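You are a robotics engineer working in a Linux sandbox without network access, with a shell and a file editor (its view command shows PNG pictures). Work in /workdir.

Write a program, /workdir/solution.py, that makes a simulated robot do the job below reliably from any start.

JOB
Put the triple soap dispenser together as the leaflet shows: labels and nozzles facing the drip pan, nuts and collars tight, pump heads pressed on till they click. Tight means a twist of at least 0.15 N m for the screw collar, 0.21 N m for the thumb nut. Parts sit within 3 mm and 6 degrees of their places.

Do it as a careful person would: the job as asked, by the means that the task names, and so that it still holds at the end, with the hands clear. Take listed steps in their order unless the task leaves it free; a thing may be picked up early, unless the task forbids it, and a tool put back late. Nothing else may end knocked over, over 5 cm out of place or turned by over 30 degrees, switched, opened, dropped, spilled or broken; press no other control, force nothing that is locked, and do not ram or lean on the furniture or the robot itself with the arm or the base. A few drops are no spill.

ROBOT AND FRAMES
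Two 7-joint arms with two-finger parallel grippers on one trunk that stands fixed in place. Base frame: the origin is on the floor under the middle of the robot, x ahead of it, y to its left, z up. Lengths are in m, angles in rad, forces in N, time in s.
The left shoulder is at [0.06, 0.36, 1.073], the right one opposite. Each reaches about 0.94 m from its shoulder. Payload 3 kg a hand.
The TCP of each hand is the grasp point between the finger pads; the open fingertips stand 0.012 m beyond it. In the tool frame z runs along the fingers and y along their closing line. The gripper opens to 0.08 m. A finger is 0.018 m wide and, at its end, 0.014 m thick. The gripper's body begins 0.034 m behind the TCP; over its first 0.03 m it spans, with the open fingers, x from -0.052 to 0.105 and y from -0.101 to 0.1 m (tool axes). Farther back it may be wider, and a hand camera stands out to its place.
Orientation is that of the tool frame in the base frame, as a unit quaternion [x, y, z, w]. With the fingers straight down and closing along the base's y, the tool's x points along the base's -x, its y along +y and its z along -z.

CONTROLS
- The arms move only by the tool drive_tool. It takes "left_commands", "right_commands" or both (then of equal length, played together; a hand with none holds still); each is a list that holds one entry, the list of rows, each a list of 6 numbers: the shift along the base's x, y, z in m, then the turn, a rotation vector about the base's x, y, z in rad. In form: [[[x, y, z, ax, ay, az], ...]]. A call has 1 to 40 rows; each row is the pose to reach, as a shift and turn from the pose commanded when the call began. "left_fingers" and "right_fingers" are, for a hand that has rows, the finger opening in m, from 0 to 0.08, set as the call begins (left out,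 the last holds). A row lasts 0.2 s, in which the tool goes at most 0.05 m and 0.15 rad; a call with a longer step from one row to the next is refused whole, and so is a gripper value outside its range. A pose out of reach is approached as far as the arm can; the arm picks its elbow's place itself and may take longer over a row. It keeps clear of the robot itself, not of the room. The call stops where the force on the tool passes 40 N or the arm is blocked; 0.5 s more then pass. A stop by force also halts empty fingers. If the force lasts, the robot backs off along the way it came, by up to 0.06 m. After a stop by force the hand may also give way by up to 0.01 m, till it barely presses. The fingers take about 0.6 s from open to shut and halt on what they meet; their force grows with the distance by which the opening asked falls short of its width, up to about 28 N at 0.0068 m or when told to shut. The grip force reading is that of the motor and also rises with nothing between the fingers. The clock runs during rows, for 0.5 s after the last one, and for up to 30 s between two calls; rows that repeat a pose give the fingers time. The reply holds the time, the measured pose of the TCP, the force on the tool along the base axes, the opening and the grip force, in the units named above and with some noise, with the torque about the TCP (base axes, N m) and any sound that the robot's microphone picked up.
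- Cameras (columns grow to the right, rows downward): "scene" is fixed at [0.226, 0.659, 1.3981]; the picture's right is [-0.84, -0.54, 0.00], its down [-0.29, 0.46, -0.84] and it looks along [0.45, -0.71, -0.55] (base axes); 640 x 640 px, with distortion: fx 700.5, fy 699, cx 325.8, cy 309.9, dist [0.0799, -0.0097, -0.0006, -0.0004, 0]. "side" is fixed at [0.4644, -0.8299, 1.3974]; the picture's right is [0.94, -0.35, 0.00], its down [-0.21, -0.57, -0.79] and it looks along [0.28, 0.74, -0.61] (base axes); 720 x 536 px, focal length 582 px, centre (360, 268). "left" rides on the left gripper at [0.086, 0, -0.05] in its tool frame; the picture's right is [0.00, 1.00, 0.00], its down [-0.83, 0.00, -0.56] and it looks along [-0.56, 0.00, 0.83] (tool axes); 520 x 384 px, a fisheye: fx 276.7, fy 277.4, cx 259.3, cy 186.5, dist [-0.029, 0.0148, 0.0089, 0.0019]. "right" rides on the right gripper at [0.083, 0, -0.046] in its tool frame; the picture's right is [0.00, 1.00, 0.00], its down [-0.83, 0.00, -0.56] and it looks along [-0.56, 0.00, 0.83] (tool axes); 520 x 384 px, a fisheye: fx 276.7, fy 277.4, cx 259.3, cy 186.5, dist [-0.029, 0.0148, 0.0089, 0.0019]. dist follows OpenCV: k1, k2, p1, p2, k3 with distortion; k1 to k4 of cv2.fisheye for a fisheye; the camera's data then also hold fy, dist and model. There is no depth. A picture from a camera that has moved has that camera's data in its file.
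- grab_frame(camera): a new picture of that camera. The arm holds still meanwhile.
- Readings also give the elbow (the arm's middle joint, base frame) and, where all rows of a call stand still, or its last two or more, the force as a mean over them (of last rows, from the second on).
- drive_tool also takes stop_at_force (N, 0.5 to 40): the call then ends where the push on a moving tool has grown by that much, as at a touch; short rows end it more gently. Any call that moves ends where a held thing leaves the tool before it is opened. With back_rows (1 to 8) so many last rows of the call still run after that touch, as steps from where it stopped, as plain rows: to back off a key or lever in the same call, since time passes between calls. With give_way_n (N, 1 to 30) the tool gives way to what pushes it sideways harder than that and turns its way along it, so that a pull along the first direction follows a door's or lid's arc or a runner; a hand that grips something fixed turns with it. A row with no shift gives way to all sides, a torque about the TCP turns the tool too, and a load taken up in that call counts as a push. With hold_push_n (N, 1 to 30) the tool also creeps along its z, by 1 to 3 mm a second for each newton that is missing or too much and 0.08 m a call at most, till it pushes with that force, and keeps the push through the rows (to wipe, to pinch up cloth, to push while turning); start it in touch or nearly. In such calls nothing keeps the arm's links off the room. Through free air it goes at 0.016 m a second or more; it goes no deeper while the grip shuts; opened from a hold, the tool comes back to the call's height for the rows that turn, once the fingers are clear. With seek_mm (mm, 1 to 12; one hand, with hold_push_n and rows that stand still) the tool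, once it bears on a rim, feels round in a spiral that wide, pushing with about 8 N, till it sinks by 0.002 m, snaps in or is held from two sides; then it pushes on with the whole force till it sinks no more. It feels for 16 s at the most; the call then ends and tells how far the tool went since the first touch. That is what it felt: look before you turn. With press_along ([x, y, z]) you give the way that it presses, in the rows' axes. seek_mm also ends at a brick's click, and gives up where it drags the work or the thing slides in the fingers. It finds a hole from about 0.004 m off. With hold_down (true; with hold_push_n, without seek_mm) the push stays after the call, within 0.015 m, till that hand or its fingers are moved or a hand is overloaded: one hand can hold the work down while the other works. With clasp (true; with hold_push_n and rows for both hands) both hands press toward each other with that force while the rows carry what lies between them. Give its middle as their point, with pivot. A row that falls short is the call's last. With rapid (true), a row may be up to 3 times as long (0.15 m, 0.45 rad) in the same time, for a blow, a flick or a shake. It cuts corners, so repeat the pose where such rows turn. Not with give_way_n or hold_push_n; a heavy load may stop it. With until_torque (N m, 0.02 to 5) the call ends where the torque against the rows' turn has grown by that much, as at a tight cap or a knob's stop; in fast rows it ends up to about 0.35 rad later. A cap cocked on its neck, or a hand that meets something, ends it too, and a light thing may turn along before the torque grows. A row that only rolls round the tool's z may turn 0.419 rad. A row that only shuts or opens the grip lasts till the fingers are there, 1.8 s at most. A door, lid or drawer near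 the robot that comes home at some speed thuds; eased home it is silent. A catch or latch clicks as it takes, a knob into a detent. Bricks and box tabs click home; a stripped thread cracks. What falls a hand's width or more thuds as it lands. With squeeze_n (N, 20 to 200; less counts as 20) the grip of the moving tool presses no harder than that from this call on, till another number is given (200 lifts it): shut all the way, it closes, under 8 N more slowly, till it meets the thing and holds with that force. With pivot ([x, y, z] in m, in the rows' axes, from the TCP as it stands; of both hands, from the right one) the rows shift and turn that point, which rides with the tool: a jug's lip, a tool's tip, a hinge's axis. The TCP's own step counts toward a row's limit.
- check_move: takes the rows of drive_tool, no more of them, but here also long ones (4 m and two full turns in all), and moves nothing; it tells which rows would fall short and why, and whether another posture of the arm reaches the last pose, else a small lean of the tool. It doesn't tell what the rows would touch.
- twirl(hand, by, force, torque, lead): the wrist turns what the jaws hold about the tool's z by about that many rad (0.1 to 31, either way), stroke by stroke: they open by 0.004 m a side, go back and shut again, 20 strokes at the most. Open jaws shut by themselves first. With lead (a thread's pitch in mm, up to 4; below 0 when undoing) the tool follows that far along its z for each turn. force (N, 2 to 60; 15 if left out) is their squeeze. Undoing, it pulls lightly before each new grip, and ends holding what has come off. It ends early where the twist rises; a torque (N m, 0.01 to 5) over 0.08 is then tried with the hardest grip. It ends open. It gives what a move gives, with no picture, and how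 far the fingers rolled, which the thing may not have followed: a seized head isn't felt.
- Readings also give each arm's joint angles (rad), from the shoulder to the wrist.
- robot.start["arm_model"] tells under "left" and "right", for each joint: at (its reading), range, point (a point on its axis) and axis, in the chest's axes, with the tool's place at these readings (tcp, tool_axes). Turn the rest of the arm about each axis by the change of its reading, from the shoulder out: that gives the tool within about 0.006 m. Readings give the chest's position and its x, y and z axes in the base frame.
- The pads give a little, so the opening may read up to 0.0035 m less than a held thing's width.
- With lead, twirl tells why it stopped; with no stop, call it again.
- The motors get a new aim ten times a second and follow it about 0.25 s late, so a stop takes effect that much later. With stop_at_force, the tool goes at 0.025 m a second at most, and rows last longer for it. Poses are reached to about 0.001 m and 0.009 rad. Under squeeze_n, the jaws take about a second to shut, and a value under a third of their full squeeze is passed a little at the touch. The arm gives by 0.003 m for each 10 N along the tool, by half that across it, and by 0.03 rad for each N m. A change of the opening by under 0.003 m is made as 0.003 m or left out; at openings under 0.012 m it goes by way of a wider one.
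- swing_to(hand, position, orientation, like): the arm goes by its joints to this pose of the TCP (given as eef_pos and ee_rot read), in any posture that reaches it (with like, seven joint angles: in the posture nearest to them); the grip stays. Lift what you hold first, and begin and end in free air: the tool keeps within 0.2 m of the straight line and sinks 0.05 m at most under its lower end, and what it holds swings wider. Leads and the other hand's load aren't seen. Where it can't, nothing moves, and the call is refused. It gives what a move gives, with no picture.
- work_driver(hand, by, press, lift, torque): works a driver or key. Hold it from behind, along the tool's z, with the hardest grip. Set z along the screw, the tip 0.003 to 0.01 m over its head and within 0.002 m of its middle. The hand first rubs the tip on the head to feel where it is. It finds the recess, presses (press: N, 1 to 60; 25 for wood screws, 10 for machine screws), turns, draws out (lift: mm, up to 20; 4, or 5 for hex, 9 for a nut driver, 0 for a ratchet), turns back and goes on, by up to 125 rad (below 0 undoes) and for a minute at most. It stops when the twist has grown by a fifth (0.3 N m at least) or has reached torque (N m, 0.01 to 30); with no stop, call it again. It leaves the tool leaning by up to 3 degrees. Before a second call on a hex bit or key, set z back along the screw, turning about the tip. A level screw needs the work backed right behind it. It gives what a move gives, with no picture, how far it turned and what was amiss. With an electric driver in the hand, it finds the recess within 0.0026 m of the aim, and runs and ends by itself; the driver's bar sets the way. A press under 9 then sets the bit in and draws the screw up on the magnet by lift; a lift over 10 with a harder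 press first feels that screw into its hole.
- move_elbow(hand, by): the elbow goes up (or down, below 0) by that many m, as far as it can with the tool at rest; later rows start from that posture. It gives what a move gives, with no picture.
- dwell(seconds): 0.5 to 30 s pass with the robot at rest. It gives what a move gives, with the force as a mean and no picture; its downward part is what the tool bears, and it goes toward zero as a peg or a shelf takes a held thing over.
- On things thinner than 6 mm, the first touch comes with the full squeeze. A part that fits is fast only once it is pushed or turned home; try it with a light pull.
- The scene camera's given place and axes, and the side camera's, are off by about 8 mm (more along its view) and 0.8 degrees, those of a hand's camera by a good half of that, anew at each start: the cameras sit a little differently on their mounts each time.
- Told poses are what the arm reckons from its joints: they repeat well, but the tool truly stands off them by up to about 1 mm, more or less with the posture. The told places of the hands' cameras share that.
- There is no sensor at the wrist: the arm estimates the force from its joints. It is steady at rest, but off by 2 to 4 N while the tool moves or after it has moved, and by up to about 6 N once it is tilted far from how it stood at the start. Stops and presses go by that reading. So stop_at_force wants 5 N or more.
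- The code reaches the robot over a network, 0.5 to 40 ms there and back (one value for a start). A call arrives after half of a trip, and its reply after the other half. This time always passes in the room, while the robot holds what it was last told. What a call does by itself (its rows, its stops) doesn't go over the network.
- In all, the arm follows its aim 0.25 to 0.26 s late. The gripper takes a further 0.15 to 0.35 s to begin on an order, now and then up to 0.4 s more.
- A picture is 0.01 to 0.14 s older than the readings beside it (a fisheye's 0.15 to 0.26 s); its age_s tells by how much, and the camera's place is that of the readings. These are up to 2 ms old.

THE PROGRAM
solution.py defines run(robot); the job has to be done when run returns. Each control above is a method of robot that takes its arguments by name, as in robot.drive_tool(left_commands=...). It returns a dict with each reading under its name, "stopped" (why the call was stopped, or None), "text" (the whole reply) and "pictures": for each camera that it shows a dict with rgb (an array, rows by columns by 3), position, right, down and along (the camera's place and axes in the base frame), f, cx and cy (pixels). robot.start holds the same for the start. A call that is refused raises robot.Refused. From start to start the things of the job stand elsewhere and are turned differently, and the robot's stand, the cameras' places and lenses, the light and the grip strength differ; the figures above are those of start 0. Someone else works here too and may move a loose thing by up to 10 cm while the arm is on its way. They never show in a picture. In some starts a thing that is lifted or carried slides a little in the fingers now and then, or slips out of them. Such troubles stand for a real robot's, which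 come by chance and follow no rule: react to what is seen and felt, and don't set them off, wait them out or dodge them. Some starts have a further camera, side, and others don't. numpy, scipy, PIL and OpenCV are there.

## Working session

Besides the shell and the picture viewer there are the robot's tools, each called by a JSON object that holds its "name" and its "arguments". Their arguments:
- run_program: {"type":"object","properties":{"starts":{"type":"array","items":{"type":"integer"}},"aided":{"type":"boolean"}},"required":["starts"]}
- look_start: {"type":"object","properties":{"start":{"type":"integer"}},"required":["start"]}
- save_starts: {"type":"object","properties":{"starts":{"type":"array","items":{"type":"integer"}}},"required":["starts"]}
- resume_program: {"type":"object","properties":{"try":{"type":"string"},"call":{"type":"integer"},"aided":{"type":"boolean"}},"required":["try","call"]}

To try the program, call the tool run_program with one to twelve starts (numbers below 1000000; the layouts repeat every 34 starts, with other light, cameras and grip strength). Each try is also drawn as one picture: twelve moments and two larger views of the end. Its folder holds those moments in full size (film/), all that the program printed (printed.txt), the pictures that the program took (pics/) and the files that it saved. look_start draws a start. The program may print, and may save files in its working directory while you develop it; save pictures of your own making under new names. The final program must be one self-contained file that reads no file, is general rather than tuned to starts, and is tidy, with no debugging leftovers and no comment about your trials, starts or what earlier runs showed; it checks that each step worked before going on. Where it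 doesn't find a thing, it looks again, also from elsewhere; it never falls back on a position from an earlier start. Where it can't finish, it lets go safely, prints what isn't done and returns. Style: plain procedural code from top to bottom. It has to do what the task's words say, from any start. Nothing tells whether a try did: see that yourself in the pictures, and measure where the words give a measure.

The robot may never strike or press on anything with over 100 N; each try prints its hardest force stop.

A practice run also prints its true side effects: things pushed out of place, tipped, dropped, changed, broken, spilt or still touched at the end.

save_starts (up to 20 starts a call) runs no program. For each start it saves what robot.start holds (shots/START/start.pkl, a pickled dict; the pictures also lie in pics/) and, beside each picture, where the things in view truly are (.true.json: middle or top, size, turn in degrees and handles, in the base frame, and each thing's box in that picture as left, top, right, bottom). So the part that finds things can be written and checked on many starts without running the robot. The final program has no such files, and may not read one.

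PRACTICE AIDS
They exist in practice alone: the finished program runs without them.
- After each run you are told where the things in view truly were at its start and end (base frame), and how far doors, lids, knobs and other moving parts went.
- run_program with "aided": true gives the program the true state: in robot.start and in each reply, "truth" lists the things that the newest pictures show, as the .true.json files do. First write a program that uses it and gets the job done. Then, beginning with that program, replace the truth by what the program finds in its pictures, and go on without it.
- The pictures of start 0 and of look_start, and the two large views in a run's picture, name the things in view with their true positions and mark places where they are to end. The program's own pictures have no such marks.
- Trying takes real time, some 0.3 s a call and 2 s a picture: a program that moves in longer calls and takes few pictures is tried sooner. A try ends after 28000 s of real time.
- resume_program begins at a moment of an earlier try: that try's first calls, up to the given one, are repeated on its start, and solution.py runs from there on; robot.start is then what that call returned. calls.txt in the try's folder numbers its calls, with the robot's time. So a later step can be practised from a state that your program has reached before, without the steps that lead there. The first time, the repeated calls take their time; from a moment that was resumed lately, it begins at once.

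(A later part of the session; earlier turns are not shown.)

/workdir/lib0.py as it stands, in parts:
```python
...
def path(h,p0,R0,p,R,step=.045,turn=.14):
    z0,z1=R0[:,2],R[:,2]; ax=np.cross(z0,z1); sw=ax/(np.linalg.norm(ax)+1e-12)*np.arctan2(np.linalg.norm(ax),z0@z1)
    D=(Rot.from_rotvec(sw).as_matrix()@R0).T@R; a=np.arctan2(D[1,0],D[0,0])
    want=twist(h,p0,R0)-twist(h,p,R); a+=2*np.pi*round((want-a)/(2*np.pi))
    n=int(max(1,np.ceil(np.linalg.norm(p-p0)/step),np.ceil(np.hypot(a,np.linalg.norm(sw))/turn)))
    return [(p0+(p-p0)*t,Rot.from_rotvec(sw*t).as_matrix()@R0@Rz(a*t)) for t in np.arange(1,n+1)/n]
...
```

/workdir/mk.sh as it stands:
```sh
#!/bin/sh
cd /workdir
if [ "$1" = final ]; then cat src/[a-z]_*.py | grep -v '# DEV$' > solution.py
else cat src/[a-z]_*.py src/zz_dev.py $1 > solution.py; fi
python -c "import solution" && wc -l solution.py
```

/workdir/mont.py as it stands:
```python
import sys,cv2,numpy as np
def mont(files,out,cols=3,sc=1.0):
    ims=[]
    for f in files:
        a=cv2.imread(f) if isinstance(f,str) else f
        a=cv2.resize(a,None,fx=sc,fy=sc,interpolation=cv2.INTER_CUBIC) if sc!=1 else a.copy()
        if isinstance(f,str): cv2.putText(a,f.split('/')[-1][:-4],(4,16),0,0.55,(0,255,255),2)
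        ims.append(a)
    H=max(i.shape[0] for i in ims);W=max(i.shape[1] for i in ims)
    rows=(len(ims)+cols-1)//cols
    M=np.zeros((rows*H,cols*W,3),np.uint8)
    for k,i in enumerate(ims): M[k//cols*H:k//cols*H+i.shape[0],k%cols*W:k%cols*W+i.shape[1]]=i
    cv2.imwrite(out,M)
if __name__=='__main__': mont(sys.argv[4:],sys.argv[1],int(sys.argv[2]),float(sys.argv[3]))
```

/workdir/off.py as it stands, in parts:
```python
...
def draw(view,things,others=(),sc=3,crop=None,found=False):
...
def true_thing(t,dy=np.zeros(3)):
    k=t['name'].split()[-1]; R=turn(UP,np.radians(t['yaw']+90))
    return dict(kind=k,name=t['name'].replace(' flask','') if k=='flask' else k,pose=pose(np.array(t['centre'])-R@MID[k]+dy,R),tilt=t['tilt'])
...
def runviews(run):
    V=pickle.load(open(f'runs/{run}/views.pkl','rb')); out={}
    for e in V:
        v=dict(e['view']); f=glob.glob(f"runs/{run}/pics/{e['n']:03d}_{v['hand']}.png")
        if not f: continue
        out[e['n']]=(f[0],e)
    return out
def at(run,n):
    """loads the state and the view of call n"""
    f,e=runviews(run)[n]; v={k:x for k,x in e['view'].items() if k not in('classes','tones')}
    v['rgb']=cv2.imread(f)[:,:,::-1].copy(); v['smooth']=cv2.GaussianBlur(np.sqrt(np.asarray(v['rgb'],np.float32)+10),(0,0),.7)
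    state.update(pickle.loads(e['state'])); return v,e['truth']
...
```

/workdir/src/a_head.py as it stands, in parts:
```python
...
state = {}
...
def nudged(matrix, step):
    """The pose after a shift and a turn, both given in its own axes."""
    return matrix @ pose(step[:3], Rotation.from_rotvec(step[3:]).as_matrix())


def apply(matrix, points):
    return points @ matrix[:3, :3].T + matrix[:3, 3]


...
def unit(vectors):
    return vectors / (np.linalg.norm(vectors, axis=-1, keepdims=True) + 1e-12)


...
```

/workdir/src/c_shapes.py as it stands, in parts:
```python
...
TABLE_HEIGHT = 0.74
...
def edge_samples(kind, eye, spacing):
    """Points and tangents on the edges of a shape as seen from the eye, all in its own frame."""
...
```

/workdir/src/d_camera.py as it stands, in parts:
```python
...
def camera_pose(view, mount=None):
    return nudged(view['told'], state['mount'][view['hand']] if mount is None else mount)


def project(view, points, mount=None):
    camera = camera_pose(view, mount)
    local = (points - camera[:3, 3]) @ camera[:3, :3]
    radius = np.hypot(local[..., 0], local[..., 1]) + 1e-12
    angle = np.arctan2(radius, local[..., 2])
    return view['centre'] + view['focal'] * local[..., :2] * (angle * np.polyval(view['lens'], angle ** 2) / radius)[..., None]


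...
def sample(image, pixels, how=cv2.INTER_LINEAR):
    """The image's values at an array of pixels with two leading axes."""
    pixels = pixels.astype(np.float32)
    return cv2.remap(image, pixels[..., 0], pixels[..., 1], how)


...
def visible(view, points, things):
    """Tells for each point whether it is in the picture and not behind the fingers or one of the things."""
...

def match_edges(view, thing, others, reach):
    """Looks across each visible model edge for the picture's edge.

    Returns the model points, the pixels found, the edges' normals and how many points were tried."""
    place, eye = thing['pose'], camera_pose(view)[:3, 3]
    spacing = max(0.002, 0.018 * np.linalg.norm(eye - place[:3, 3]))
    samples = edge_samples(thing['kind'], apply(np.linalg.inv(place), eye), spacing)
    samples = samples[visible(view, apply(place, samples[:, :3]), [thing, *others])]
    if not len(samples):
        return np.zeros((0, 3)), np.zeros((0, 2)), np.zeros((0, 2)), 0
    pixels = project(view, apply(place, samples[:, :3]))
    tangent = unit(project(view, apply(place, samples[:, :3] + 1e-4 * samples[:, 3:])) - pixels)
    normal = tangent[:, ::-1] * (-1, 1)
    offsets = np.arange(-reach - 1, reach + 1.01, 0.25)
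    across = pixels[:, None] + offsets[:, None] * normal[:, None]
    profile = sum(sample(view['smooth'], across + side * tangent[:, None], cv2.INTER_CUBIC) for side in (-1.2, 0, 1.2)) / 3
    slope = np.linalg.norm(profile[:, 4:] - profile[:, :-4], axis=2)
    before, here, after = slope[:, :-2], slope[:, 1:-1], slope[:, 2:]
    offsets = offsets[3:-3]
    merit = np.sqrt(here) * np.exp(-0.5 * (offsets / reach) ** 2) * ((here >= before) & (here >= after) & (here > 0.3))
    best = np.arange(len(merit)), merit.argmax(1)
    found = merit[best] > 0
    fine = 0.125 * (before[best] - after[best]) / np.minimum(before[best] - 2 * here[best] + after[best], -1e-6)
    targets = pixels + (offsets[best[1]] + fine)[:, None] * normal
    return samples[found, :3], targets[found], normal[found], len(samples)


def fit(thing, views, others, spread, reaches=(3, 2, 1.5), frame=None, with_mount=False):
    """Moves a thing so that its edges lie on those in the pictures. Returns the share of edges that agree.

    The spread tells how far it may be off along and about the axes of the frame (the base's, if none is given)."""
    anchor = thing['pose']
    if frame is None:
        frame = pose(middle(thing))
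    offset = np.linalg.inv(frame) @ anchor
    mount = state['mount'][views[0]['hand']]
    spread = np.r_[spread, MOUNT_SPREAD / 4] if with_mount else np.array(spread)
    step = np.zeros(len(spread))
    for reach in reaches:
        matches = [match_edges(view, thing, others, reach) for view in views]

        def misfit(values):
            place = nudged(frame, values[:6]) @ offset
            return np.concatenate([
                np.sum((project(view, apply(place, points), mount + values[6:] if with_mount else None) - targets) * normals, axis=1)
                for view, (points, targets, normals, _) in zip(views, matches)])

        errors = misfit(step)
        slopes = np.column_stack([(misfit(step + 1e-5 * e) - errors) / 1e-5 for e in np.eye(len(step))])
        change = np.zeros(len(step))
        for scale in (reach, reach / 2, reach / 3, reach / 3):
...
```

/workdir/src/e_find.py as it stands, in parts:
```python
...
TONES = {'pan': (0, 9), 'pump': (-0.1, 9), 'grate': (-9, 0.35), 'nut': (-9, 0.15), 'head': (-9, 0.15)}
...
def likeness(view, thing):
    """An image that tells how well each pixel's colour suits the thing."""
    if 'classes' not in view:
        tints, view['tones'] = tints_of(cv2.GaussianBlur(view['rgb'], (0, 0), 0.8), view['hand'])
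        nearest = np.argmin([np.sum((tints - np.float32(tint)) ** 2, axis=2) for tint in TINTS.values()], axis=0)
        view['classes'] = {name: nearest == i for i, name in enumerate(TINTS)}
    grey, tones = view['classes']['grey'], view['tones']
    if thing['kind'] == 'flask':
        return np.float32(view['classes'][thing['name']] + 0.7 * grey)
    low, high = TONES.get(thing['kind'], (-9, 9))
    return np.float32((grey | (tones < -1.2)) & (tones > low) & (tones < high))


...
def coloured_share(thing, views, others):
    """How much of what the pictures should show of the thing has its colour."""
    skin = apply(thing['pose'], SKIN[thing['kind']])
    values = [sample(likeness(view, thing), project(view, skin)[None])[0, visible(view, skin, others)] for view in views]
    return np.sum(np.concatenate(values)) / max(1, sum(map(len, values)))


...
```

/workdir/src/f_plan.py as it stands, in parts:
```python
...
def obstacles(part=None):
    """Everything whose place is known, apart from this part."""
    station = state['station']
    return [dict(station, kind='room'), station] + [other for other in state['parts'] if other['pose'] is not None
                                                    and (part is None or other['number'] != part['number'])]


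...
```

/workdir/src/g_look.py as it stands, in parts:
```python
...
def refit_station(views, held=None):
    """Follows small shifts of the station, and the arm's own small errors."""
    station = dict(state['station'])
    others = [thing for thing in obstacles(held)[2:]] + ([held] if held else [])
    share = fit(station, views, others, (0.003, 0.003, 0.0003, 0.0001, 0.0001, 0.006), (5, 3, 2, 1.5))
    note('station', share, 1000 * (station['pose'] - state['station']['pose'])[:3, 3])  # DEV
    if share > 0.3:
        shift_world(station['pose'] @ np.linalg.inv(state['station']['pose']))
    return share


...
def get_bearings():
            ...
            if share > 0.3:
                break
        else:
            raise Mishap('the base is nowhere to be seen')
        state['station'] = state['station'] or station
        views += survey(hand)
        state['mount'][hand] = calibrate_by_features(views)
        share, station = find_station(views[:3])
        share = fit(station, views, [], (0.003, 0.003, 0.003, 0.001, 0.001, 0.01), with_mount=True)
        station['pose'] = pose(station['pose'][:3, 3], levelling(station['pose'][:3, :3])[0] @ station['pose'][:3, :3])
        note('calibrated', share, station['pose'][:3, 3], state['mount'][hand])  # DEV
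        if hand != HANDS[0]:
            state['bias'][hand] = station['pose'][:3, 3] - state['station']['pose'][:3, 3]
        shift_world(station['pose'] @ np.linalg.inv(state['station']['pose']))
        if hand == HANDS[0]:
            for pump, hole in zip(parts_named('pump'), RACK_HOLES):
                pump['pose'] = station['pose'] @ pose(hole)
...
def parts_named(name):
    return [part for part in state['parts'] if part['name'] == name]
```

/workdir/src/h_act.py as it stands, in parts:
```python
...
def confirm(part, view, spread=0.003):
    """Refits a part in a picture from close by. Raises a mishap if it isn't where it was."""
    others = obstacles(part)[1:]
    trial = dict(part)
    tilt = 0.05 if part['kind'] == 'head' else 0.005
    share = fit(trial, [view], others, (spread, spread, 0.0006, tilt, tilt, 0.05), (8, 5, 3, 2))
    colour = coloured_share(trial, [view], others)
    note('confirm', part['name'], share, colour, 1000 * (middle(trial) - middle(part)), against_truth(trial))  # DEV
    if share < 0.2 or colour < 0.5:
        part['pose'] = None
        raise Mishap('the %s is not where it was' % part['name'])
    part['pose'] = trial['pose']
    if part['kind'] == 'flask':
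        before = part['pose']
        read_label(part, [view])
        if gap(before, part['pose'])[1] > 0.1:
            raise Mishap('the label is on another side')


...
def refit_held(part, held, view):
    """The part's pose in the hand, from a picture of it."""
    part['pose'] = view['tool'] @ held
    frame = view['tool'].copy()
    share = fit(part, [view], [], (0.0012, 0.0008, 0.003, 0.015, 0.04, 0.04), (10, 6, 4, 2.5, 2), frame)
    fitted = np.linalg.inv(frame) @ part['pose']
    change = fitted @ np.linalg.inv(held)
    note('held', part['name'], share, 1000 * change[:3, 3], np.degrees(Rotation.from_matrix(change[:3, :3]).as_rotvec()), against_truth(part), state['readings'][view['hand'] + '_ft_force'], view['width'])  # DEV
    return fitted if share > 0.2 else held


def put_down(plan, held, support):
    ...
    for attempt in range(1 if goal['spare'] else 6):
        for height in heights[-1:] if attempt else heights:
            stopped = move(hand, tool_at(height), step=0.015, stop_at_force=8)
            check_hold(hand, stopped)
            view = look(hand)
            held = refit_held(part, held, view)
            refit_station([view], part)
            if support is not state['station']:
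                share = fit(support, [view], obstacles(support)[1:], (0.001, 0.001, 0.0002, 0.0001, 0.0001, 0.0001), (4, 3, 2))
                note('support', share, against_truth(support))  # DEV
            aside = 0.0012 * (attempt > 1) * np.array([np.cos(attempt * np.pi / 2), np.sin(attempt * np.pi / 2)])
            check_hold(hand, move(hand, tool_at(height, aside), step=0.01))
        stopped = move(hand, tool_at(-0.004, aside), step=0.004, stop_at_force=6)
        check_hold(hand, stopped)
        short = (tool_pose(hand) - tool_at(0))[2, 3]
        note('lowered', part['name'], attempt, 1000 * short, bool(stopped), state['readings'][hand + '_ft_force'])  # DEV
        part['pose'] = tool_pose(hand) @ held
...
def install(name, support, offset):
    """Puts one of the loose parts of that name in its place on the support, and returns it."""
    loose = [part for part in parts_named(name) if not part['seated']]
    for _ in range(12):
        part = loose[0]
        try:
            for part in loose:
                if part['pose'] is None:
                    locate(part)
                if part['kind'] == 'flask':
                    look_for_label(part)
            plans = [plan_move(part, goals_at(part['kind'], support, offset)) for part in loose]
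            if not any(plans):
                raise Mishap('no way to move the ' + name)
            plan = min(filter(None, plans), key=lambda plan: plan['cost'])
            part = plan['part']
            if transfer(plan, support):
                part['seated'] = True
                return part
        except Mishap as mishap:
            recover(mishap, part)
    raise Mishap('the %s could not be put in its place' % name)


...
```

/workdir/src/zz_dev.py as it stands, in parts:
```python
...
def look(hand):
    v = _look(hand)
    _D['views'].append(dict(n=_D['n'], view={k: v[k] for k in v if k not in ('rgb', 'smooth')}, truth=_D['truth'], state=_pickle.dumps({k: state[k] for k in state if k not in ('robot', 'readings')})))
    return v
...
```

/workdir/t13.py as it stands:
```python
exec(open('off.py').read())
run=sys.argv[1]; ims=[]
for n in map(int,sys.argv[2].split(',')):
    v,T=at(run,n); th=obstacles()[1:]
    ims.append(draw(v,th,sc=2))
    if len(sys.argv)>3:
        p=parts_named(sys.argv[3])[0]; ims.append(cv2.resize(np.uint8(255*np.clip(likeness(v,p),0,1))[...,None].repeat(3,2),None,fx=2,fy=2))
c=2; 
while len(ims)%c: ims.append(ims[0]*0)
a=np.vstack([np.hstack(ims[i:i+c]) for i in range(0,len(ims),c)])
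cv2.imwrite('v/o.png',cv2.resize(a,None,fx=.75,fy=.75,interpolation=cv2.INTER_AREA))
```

View /workdir/v/o.png

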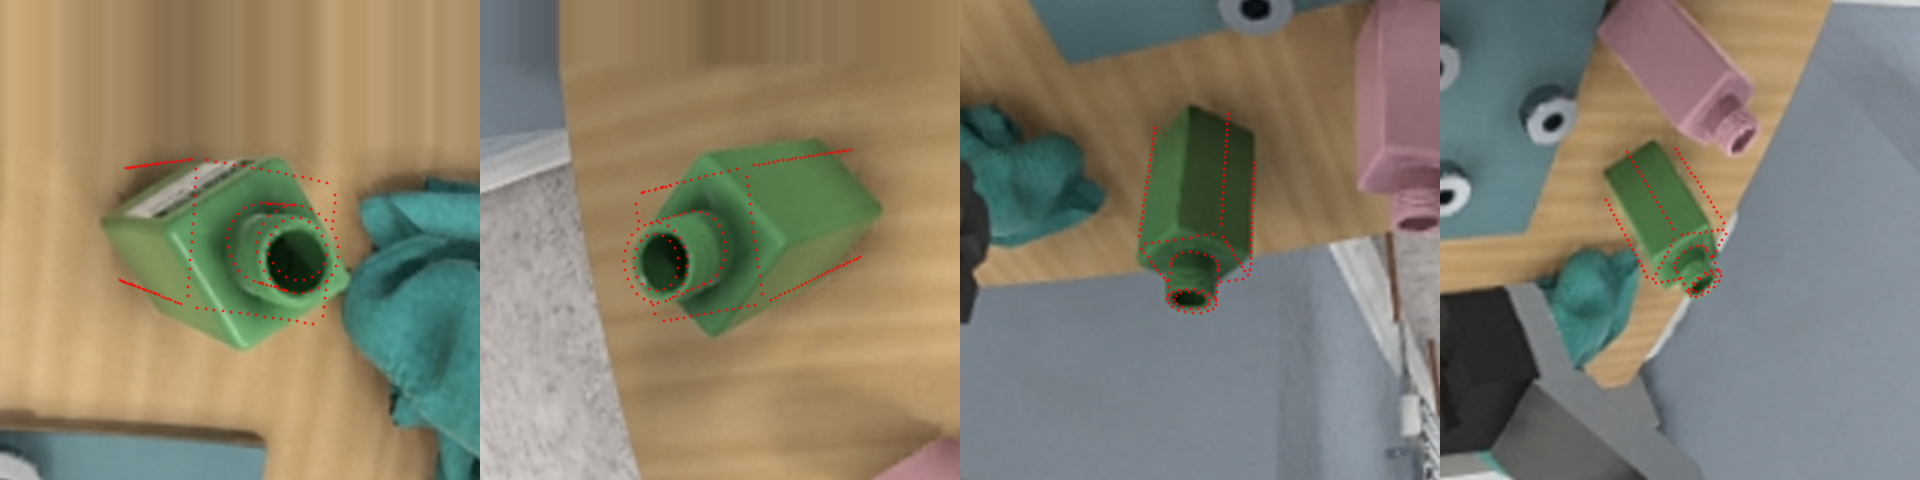

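```bash
cd /workdir; python - <<'EOF'
import re
s=open('off.py').read()
s=s.replace('''    for e in V:
        v=dict(e['view']); f=glob.glob(f"runs/{run}/pics/{e['n']:03d}_{v['hand']}.png")
        if not f: continue
        out[e['n']]=(f[0],e)
''','''    F=sorted((f for f in glob.glob(f"runs/{run}/pics/*.png") if not os.path.basename(f).startswith('000_')),key=lambda f:int(os.path.basename(f).split('_')[0]))
    if len(F)!=len(V): print('pics',len(F),'views',len(V))
    for e,f in zip(V,F): out[e['n']]=(f,e)
''')
open('off.py','w').write(s)
EOF
python t13.py 015_start22 65,69 pan; head -30 runs/015_start22/calls.txt | cut -c1-150
```

```text
1 1.9 s drive_tool
2 2.9 s drive_tool
3 3.9 s dwell
4 3.9 s grab_frame
5 5.8 s drive_tool
6 6.8 s dwell
7 6.8 s grab_frame
8 9.9 s drive_tool
9 10.9 s dwell
10 10.9 s grab_frame
11 13.1 s drive_tool
12 14.1 s dwell
13 14.1 s grab_frame
14 17.2 s drive_tool
15 18.2 s dwell
16 18.2 s grab_frame
17 22.7 s drive_tool
18 24.0 s drive_tool
19 25.0 s dwell
20 25.0 s grab_frame
21 27.7 s drive_tool
22 28.7 s dwell
23 28.7 s grab_frame
24 47.6 s drive_tool
25 49.0 s drive_tool
26 52.3 s drive_tool
27 53.3 s dwell
28 53.3 s grab_frame
29 55.2 s drive_tool
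30 56.2 s dwell
```

View /workdir/v/o.png

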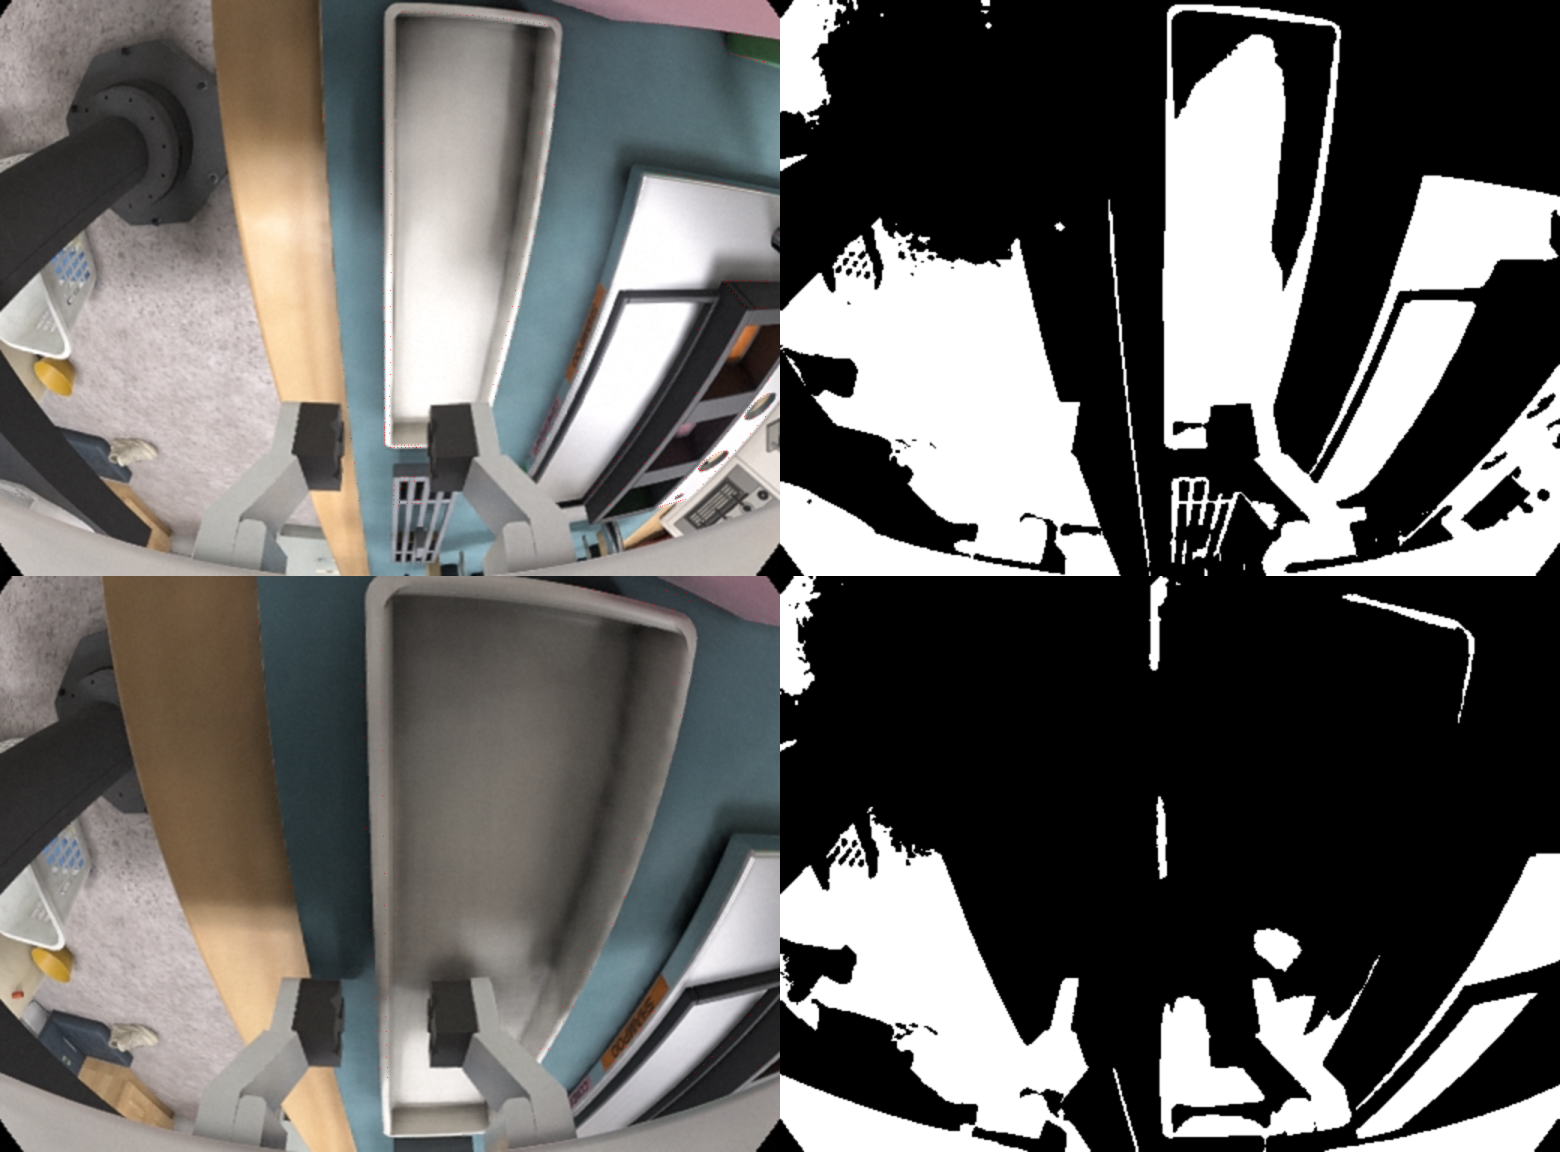

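```bash
cd /workdir; python - <<'EOF'
s=open('src/e_find.py').read()
s=s.replace('''    low, high = TONES.get(thing['kind'], (-9, 9))
''','''    in_own_shadow = view['tool'][2, 3] < TABLE_HEIGHT + 0.15
    low, high = (-9, 9) if in_own_shadow else TONES.get(thing['kind'], (-9, 9))
''')
open('src/e_find.py','w').write(s)
EOF
cat > t14.py <<'EOF'
exec(open('off.py').read())
v,T=at('015_start22',65); p=parts_named('pan')[0]
t=[true_thing(t) for t in T if t['name']=='drip pan'][0]
print(p['pose'][:3,3],t['pose'][:3,3])
ims=[]
q=dict(p); print(fit(q,[v],obstacles(p)[1:],(.003,.003,.0006,.005,.005,.05),(8,5,3,2)),q['pose'][:3,3])
for th in (p,q):
    a=draw(v,[th],sc=6)
    ims.append(np.vstack([a[0:360,1480:2330],a[1500:1860,1480:2330]]))
cv2.imwrite('v/o.png',np.hstack(ims))
EOF
python t14.py
```

```text
[0.6053 0.0998 0.7499] [0.605 0.1   0.749]
0.7938931297709924 [0.6056 0.1023 0.7498]
```

View /workdir/v/o.png

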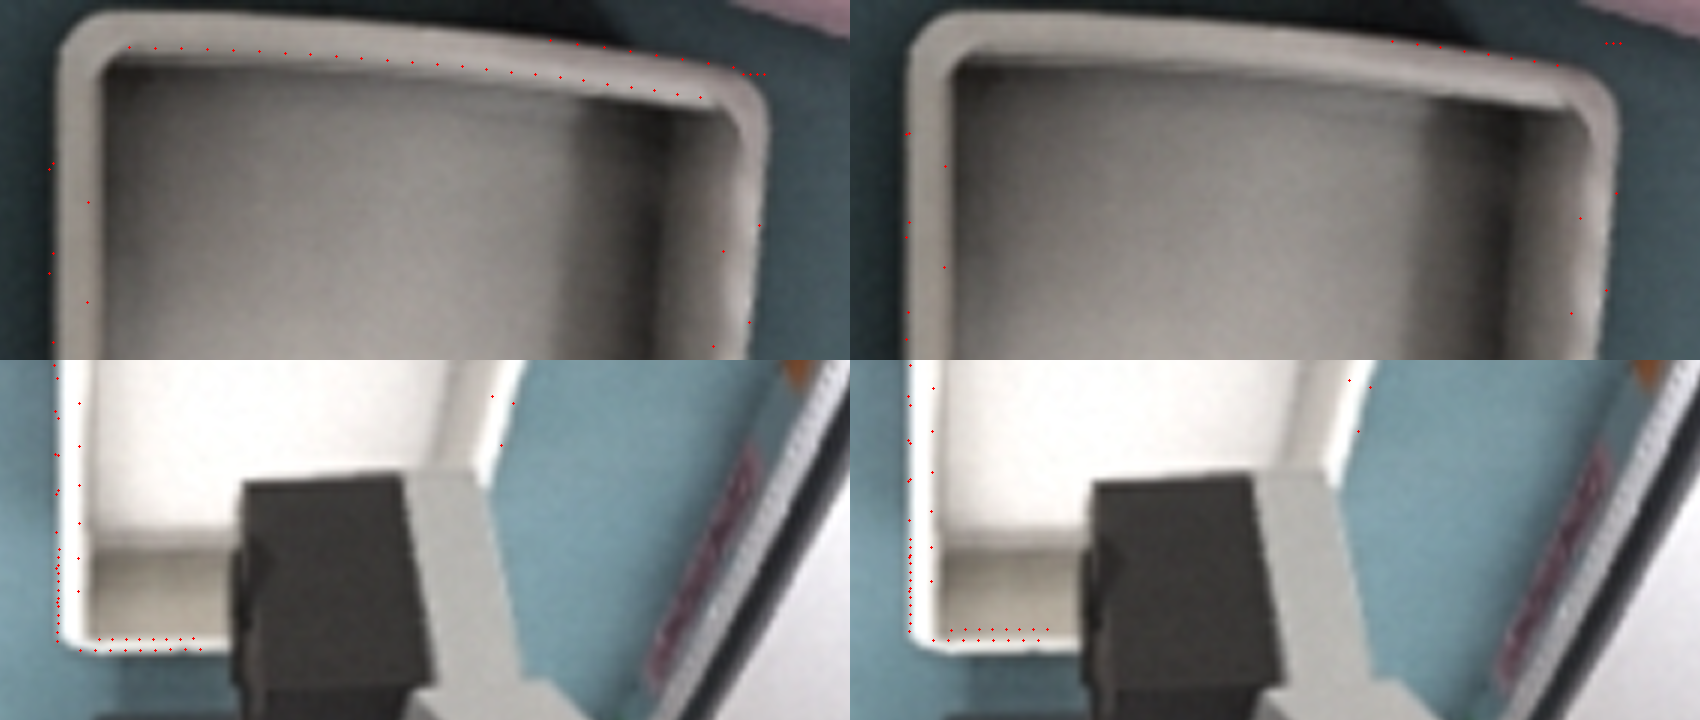

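```bash
cd /workdir; python - <<'EOF'
s=open('src/d_camera.py').read()
old=s[s.index('def match_edges'):s.index("    offsets = np.arange(-reach - 1")]
new='''def visible_edges(view, thing, others):
    """Points on the thing's edges that the picture should show: in its own frame, as pixels, and their normals."""
    place, eye = thing['pose'], camera_pose(view)[:3, 3]
    spacing = max(0.002, 0.018 * np.linalg.norm(eye - place[:3, 3]))
    samples = edge_samples(thing['kind'], apply(np.linalg.inv(place), eye), spacing)
    samples = samples[visible(view, apply(place, samples[:, :3]), [thing, *others])]
    pixels = project(view, apply(place, samples[:, :3]))
    tangent = unit(project(view, apply(place, samples[:, :3] + 1e-4 * samples[:, 3:])) - pixels)
    return samples[:, :3], pixels, tangent[:, ::-1] * (-1, 1)


def edge_field(view):
    """Each pixel's edge as a vector at twice the angle of its normal, up to 1 long on the edge's crest."""
    if 'field' not in view:
        across, down = (cv2.Sobel(view['smooth'], -1, *order, scale=0.125) for order in ((1, 0), (0, 1)))
        field = np.stack([np.sum(across ** 2 - down ** 2, axis=2), np.sum(2 * across * down, axis=2)], axis=-1)
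        view['field'] = field / (cv2.dilate(np.linalg.norm(field, axis=2), np.ones((5, 5)))[..., None] + 0.1)
    return view['field']


def align(thing, views, others, spread, frame):
    """Tries many steps within the spread and returns the one that lays the thing's edges best on the pictures'."""
    edges = [visible_edges(view, thing, others) for view in views]
    count = max(25, sum(len(points) for points, _, _ in edges))
    steps = np.zeros((30, 6))
    for blur, shrink in ((3, 1.2), (2, 0.5), (1.3, 0.25), (0.8, 0.12), (0.5, 0.06)):
        tried = np.repeat(np.vstack([steps, np.zeros((4, 6))]), 30, axis=0)
        steps = np.vstack([steps, tried + shrink * spread * state['random'].normal(size=tried.shape)])
        scores = -0.006 * np.sum((steps / spread) ** 2, axis=1)
        for view, (points, _, normals) in zip(views, edges):
            if len(points):
                local = apply(np.linalg.inv(frame) @ thing['pose'], points)
                moved = local @ Rotation.from_rotvec(-steps[:, 3:]).as_matrix() + steps[:, None, :3]
                field = sample(cv2.GaussianBlur(edge_field(view), (0, 0), blur), project(view, apply(frame, moved)))
                doubled = np.c_[normals[:, 0] ** 2 - normals[:, 1] ** 2, 2 * normals[:, 0] * normals[:, 1]]
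                scores += np.hypot(1, blur) * np.sum(field * doubled, axis=(1, 2)) / count
        steps = steps[np.argsort(-scores)[:30]]
    return steps[0]


def match_edges(view, thing, others, reach):
    """Looks across each visible model edge for the picture's edge.

    Returns the model points, the pixels found, the edges' normals and how many points were tried."""
    points, pixels, normal = visible_edges(view, thing, others)
    if not len(points):
        return points, pixels, normal, 0
    tangent = normal[:, ::-1] * (1, -1)
'''
s=s.replace(old,new).replace("return samples[found, :3], targets[found], normal[found], len(samples)","return points[found], targets[found], normal[found], len(points)")
s=s.replace("def fit(thing, views, others, spread, reaches=(3, 2, 1.5), frame=None, with_mount=False):","def fit(thing, views, others, spread, reaches=None, frame=None, with_mount=False):")
s=s.replace('''    step = np.zeros(len(spread))
    for reach in reaches:
''','''    step = np.zeros(len(spread))
    if reaches is None:
        step, reaches = align(thing, views, others, spread, frame), (2, 1.5, 1.5)
        thing['pose'] = nudged(frame, step) @ offset
    for reach in reaches:
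''')
open('src/d_camera.py','w').write(s)
s=open('src/g_look.py').read()
s=s.replace("(0.003, 0.003, 0.003, 0.001, 0.001, 0.01), with_mount=True)","(0.003, 0.003, 0.003, 0.001, 0.001, 0.01), (3, 2, 1.5), with_mount=True)")
s=s.replace("(0.003, 0.003, 0.0003, 0.0001, 0.0001, 0.006), (5, 3, 2, 1.5))","(0.002, 0.002, 0.0003, 0.0001, 0.0001, 0.006))")
open('src/g_look.py','w').write(s)
s=open('src/h_act.py').read()
s=s.replace("tilt, tilt, 0.05), (8, 5, 3, 2))","tilt, tilt, 0.05))").replace("0.015, 0.04, 0.04), (10, 6, 4, 2.5, 2), frame)","0.015, 0.04, 0.04), frame=frame)").replace("0.0001, 0.0001, 0.0001), (4, 3, 2))","0.0001, 0.0001, 0.0001))")
open('src/h_act.py','w').write(s)
s=open('src/zz_dev.py').read()
s=s.replace("if k not in ('rgb', 'smooth')}","if k not in ('rgb', 'smooth', 'field')}")
open('src/zz_dev.py','w').write(s)
EOF
cat > t14.py <<'EOF'
exec(open('off.py').read())
for n in (65,69,91,95,117,121,143,147,169,173):
    v,T=at('015_start22',n); p=parts_named('pan')[0]
    q=dict(p); t0=time.time(); sh=fit(q,[v],obstacles(p)[1:],(.003,.003,.0006,.005,.005,.05)); print(n,round(sh,2),p['pose'][:3,3],q['pose'][:3,3],round(time.time()-t0,2),round(coloured_share(q,[v],[]),2))
EOF
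python t14.py
```

```text
65 0.84 [0.6053 0.0998 0.7499] [0.6056 0.0994 0.7496] 0.11 0.99
69 0.73 [0.6056 0.1023 0.7498] [0.6062 0.0988 0.7497] 0.07 0.99
91 0.72 [0.6056 0.0999 0.7498] [0.6058 0.0997 0.7495] 0.08 1.0
95 0.63 [0.6058 0.0997 0.7496] [0.6061 0.0992 0.7497] 0.06 0.99
117 0.8 [0.6054 0.1004 0.7503] [0.6059 0.0994 0.7498] 0.09 0.99
121 0.65 [0.6059 0.1023 0.7502] [0.6061 0.0988 0.7497] 0.06 0.99
143 0.85 [0.6056 0.1004 0.75  ] [0.6058 0.0991 0.7496] 0.09 1.0
147 0.69 [0.6057 0.1023 0.7499] [0.6061 0.0988 0.7498] 0.07 0.99
169 0.78 [0.6054 0.0997 0.75  ] [0.6058 0.0994 0.7494] 0.09 1.0
173 0.62 [0.6058 0.0994 0.7495] [0.6059 0.0989 0.7497] 0.07 0.99
```

```bash
cd /workdir; sed -i 's/for _ in range(12):/for _ in range(7):/' src/h_act.py; ./mk.sh
```

```text
1547 solution.py
```

{"name": "run_program", "arguments": {"starts": [22,5], "aided": true}}

```text
start 22: the program ran to its end; ended at 797 s after 576 calls; force stops 0; side effects: none; picture: runs/016_start22/film.png
truly, at the start (base frame, m): shampoo flask middle [0.857, 0.271, 0.807], turned 130.0 degrees; dip tube pump middle [0.654, -0.223, 0.818], turned -90.0 degrees; conditioner flask middle [0.635, 0.225, 0.807], turned -96.0 degrees; dip tube pump middle [0.72, -0.223, 0.818], turned -90.0 degrees; body wash flask middle [0.728, 0.225, 0.807], turned -87.0 degrees; dip tube pump middle [0.786, -0.223, 0.818], turned -90.0 degrees; lock bar middle [0.848, 0.0, 0.764], turned -90.0 degrees; drip pan middle [0.605, 0.1, 0.758], turned -90.0 degrees; drip grate middle [0.605, -0.114, 0.773], turned -90.0 degrees; screw collar middle [0.747, 0.369, 0.757], turned 13.0 degrees; pump head middle [0.63, -0.29, 0.759], turned -90.0 degrees; screw collar middle [0.675, 0.319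, 0.757], turned -169.0 degrees; pump head middle [0.72, -0.29, 0.759], turned -90.0 degrees; screw collar middle [0.815, 0.363, 0.757], turned -73.0 degrees; pump head middle [0.81, -0.29, 0.759], turned -90.0 degrees; thumb nut middle [0.692, -0.34, 0.757], turned 149.0 degrees
truly, at the end (base frame, m): shampoo flask middle [0.766, 0.07, 0.819], turned -89.0 degrees; dip tube pump middle [0.654, -0.223, 0.818], turned -90.0 degrees; conditioner flask middle [0.765, 0.0, 0.819], turned -91.0 degrees; dip tube pump middle [0.72, -0.223, 0.818], turned -90.0 degrees; body wash flask middle [0.765, -0.071, 0.819], turned -89.0 degrees; dip tube pump middle [0.786, -0.223, 0.818], turned -90.0 degrees; lock bar middle [0.765, 0.0, 0.856], turned 90.0 degrees; drip pan middle [0.704, -0.002, 0.77], turned -90.0 degrees; drip grate middle [0.705, -0.003, 0.779], turned -91.0 degrees; screw collar middle [0.747, 0.369, 0.757], turned 13.0 degrees; pump head middle [0.63, -0.29, 0.759], turned -90.0 degrees; screw collar middle [0.675, 0.319, 0.757], turned -169.0 degrees; pump head middle [0.72, -0.29, 0.759], turned -90.0 degrees; screw collar middle [0.815, 0.363, 0.757], turned -73.0 degrees; pump head middle [0.81, -0.29, 0.759], turned -90.0 degrees; thumb nut middle [0.692, -0.34, 0.757], turned 149.0 degrees
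379 t475 MISHAP the fingers did not close on the bar
404 t510 MISHAP the bar is not where it was
461 t600 MISHAP the bar is nowhere to be seen
517 t693 MISHAP the bar is nowhere to be seen
573 t786 MISHAP the bar is nowhere to be seen
Not done: the bar could not be put in its place
seated 5 calls 576 real 898

start 5: the program ran to its end; ended at 614 s after 449 calls; force stops 0; side effects: none; picture: runs/016_start5/film.png
truly, at the start (base frame, m): shampoo flask middle [0.826, 0.198, 0.807], turned -112.0 degrees; dip tube pump middle [0.654, -0.223, 0.818], turned -90.0 degrees; conditioner flask middle [0.635, 0.225, 0.807], turned -96.0 degrees; dip tube pump middle [0.72, -0.223, 0.818], turned -90.0 degrees; body wash flask middle [0.728, 0.225, 0.807], turned -87.0 degrees; dip tube pump middle [0.786, -0.223, 0.818], turned -90.0 degrees; lock bar middle [0.848, 0.0, 0.764], turned -90.0 degrees; drip pan middle [0.605, 0.1, 0.758], turned -90.0 degrees; drip grate middle [0.605, -0.114, 0.773], turned -90.0 degrees; screw collar middle [0.692, 0.347, 0.757], turned 172.0 degrees; pump head middle [0.63, -0.29, 0.759], turned -90.0 degrees; screw collar middle [0.75, 0.293, 0.757], turned -157.0 degrees; pump head middle [0.72, -0.29, 0.759], turned -90.0 degrees; screw collar middle [0.817, 0.366, 0.757], turned -100.0 degrees; pump head middle [0.66, -0.353, 0.759], turned 169.0 degrees; thumb nut middle [0.81, -0.289, 0.757], turned -141.0 degrees
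truly, at the end (base frame, m): shampoo flask middle [0.826, 0.198, 0.807], turned -112.0 degrees; dip tube pump middle [0.654, -0.223, 0.818], turned -90.0 degrees; conditioner flask middle [0.635, 0.225, 0.807], turned -96.0 degrees; dip tube pump middle [0.72, -0.223, 0.818], turned -90.0 degrees; body wash flask middle [0.728, 0.225, 0.807], turned -87.0 degrees; dip tube pump middle [0.786, -0.223, 0.818], turned -90.0 degrees; lock bar middle [0.848, 0.0, 0.764], turned -90.0 degrees; drip pan middle [0.701, 0.001, 0.77], turned -90.0 degrees; drip grate middle [0.701, -0.009, 0.783], turned -89.0 degrees; screw collar middle [0.692, 0.347, 0.757], turned 172.0 degrees; pump head middle [0.63, -0.29, 0.759], turned -90.0 degrees; screw collar middle [0.75, 0.293, 0.757], turned -157.0 degrees; pump head middle [0.72, -0.29, 0.759], turned -90.0 degrees; screw collar middle [0.817, 0.366, 0.757], turned -100.0 degrees; pump head middle [0.66, -0.353, 0.759], turned 169.0 degrees; thumb nut middle [0.81, -0.289, 0.757], turned -141.0 degrees
275 t319 MISHAP the fingers did not close on the grate
332 t408 MISHAP the grate is nowhere to be seen
389 t502 MISHAP the grate is nowhere to be seen
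446 t601 MISHAP the grate is nowhere to be seen
Not done: the grate could not be put in its place
seated 1 calls 449 real 697
```

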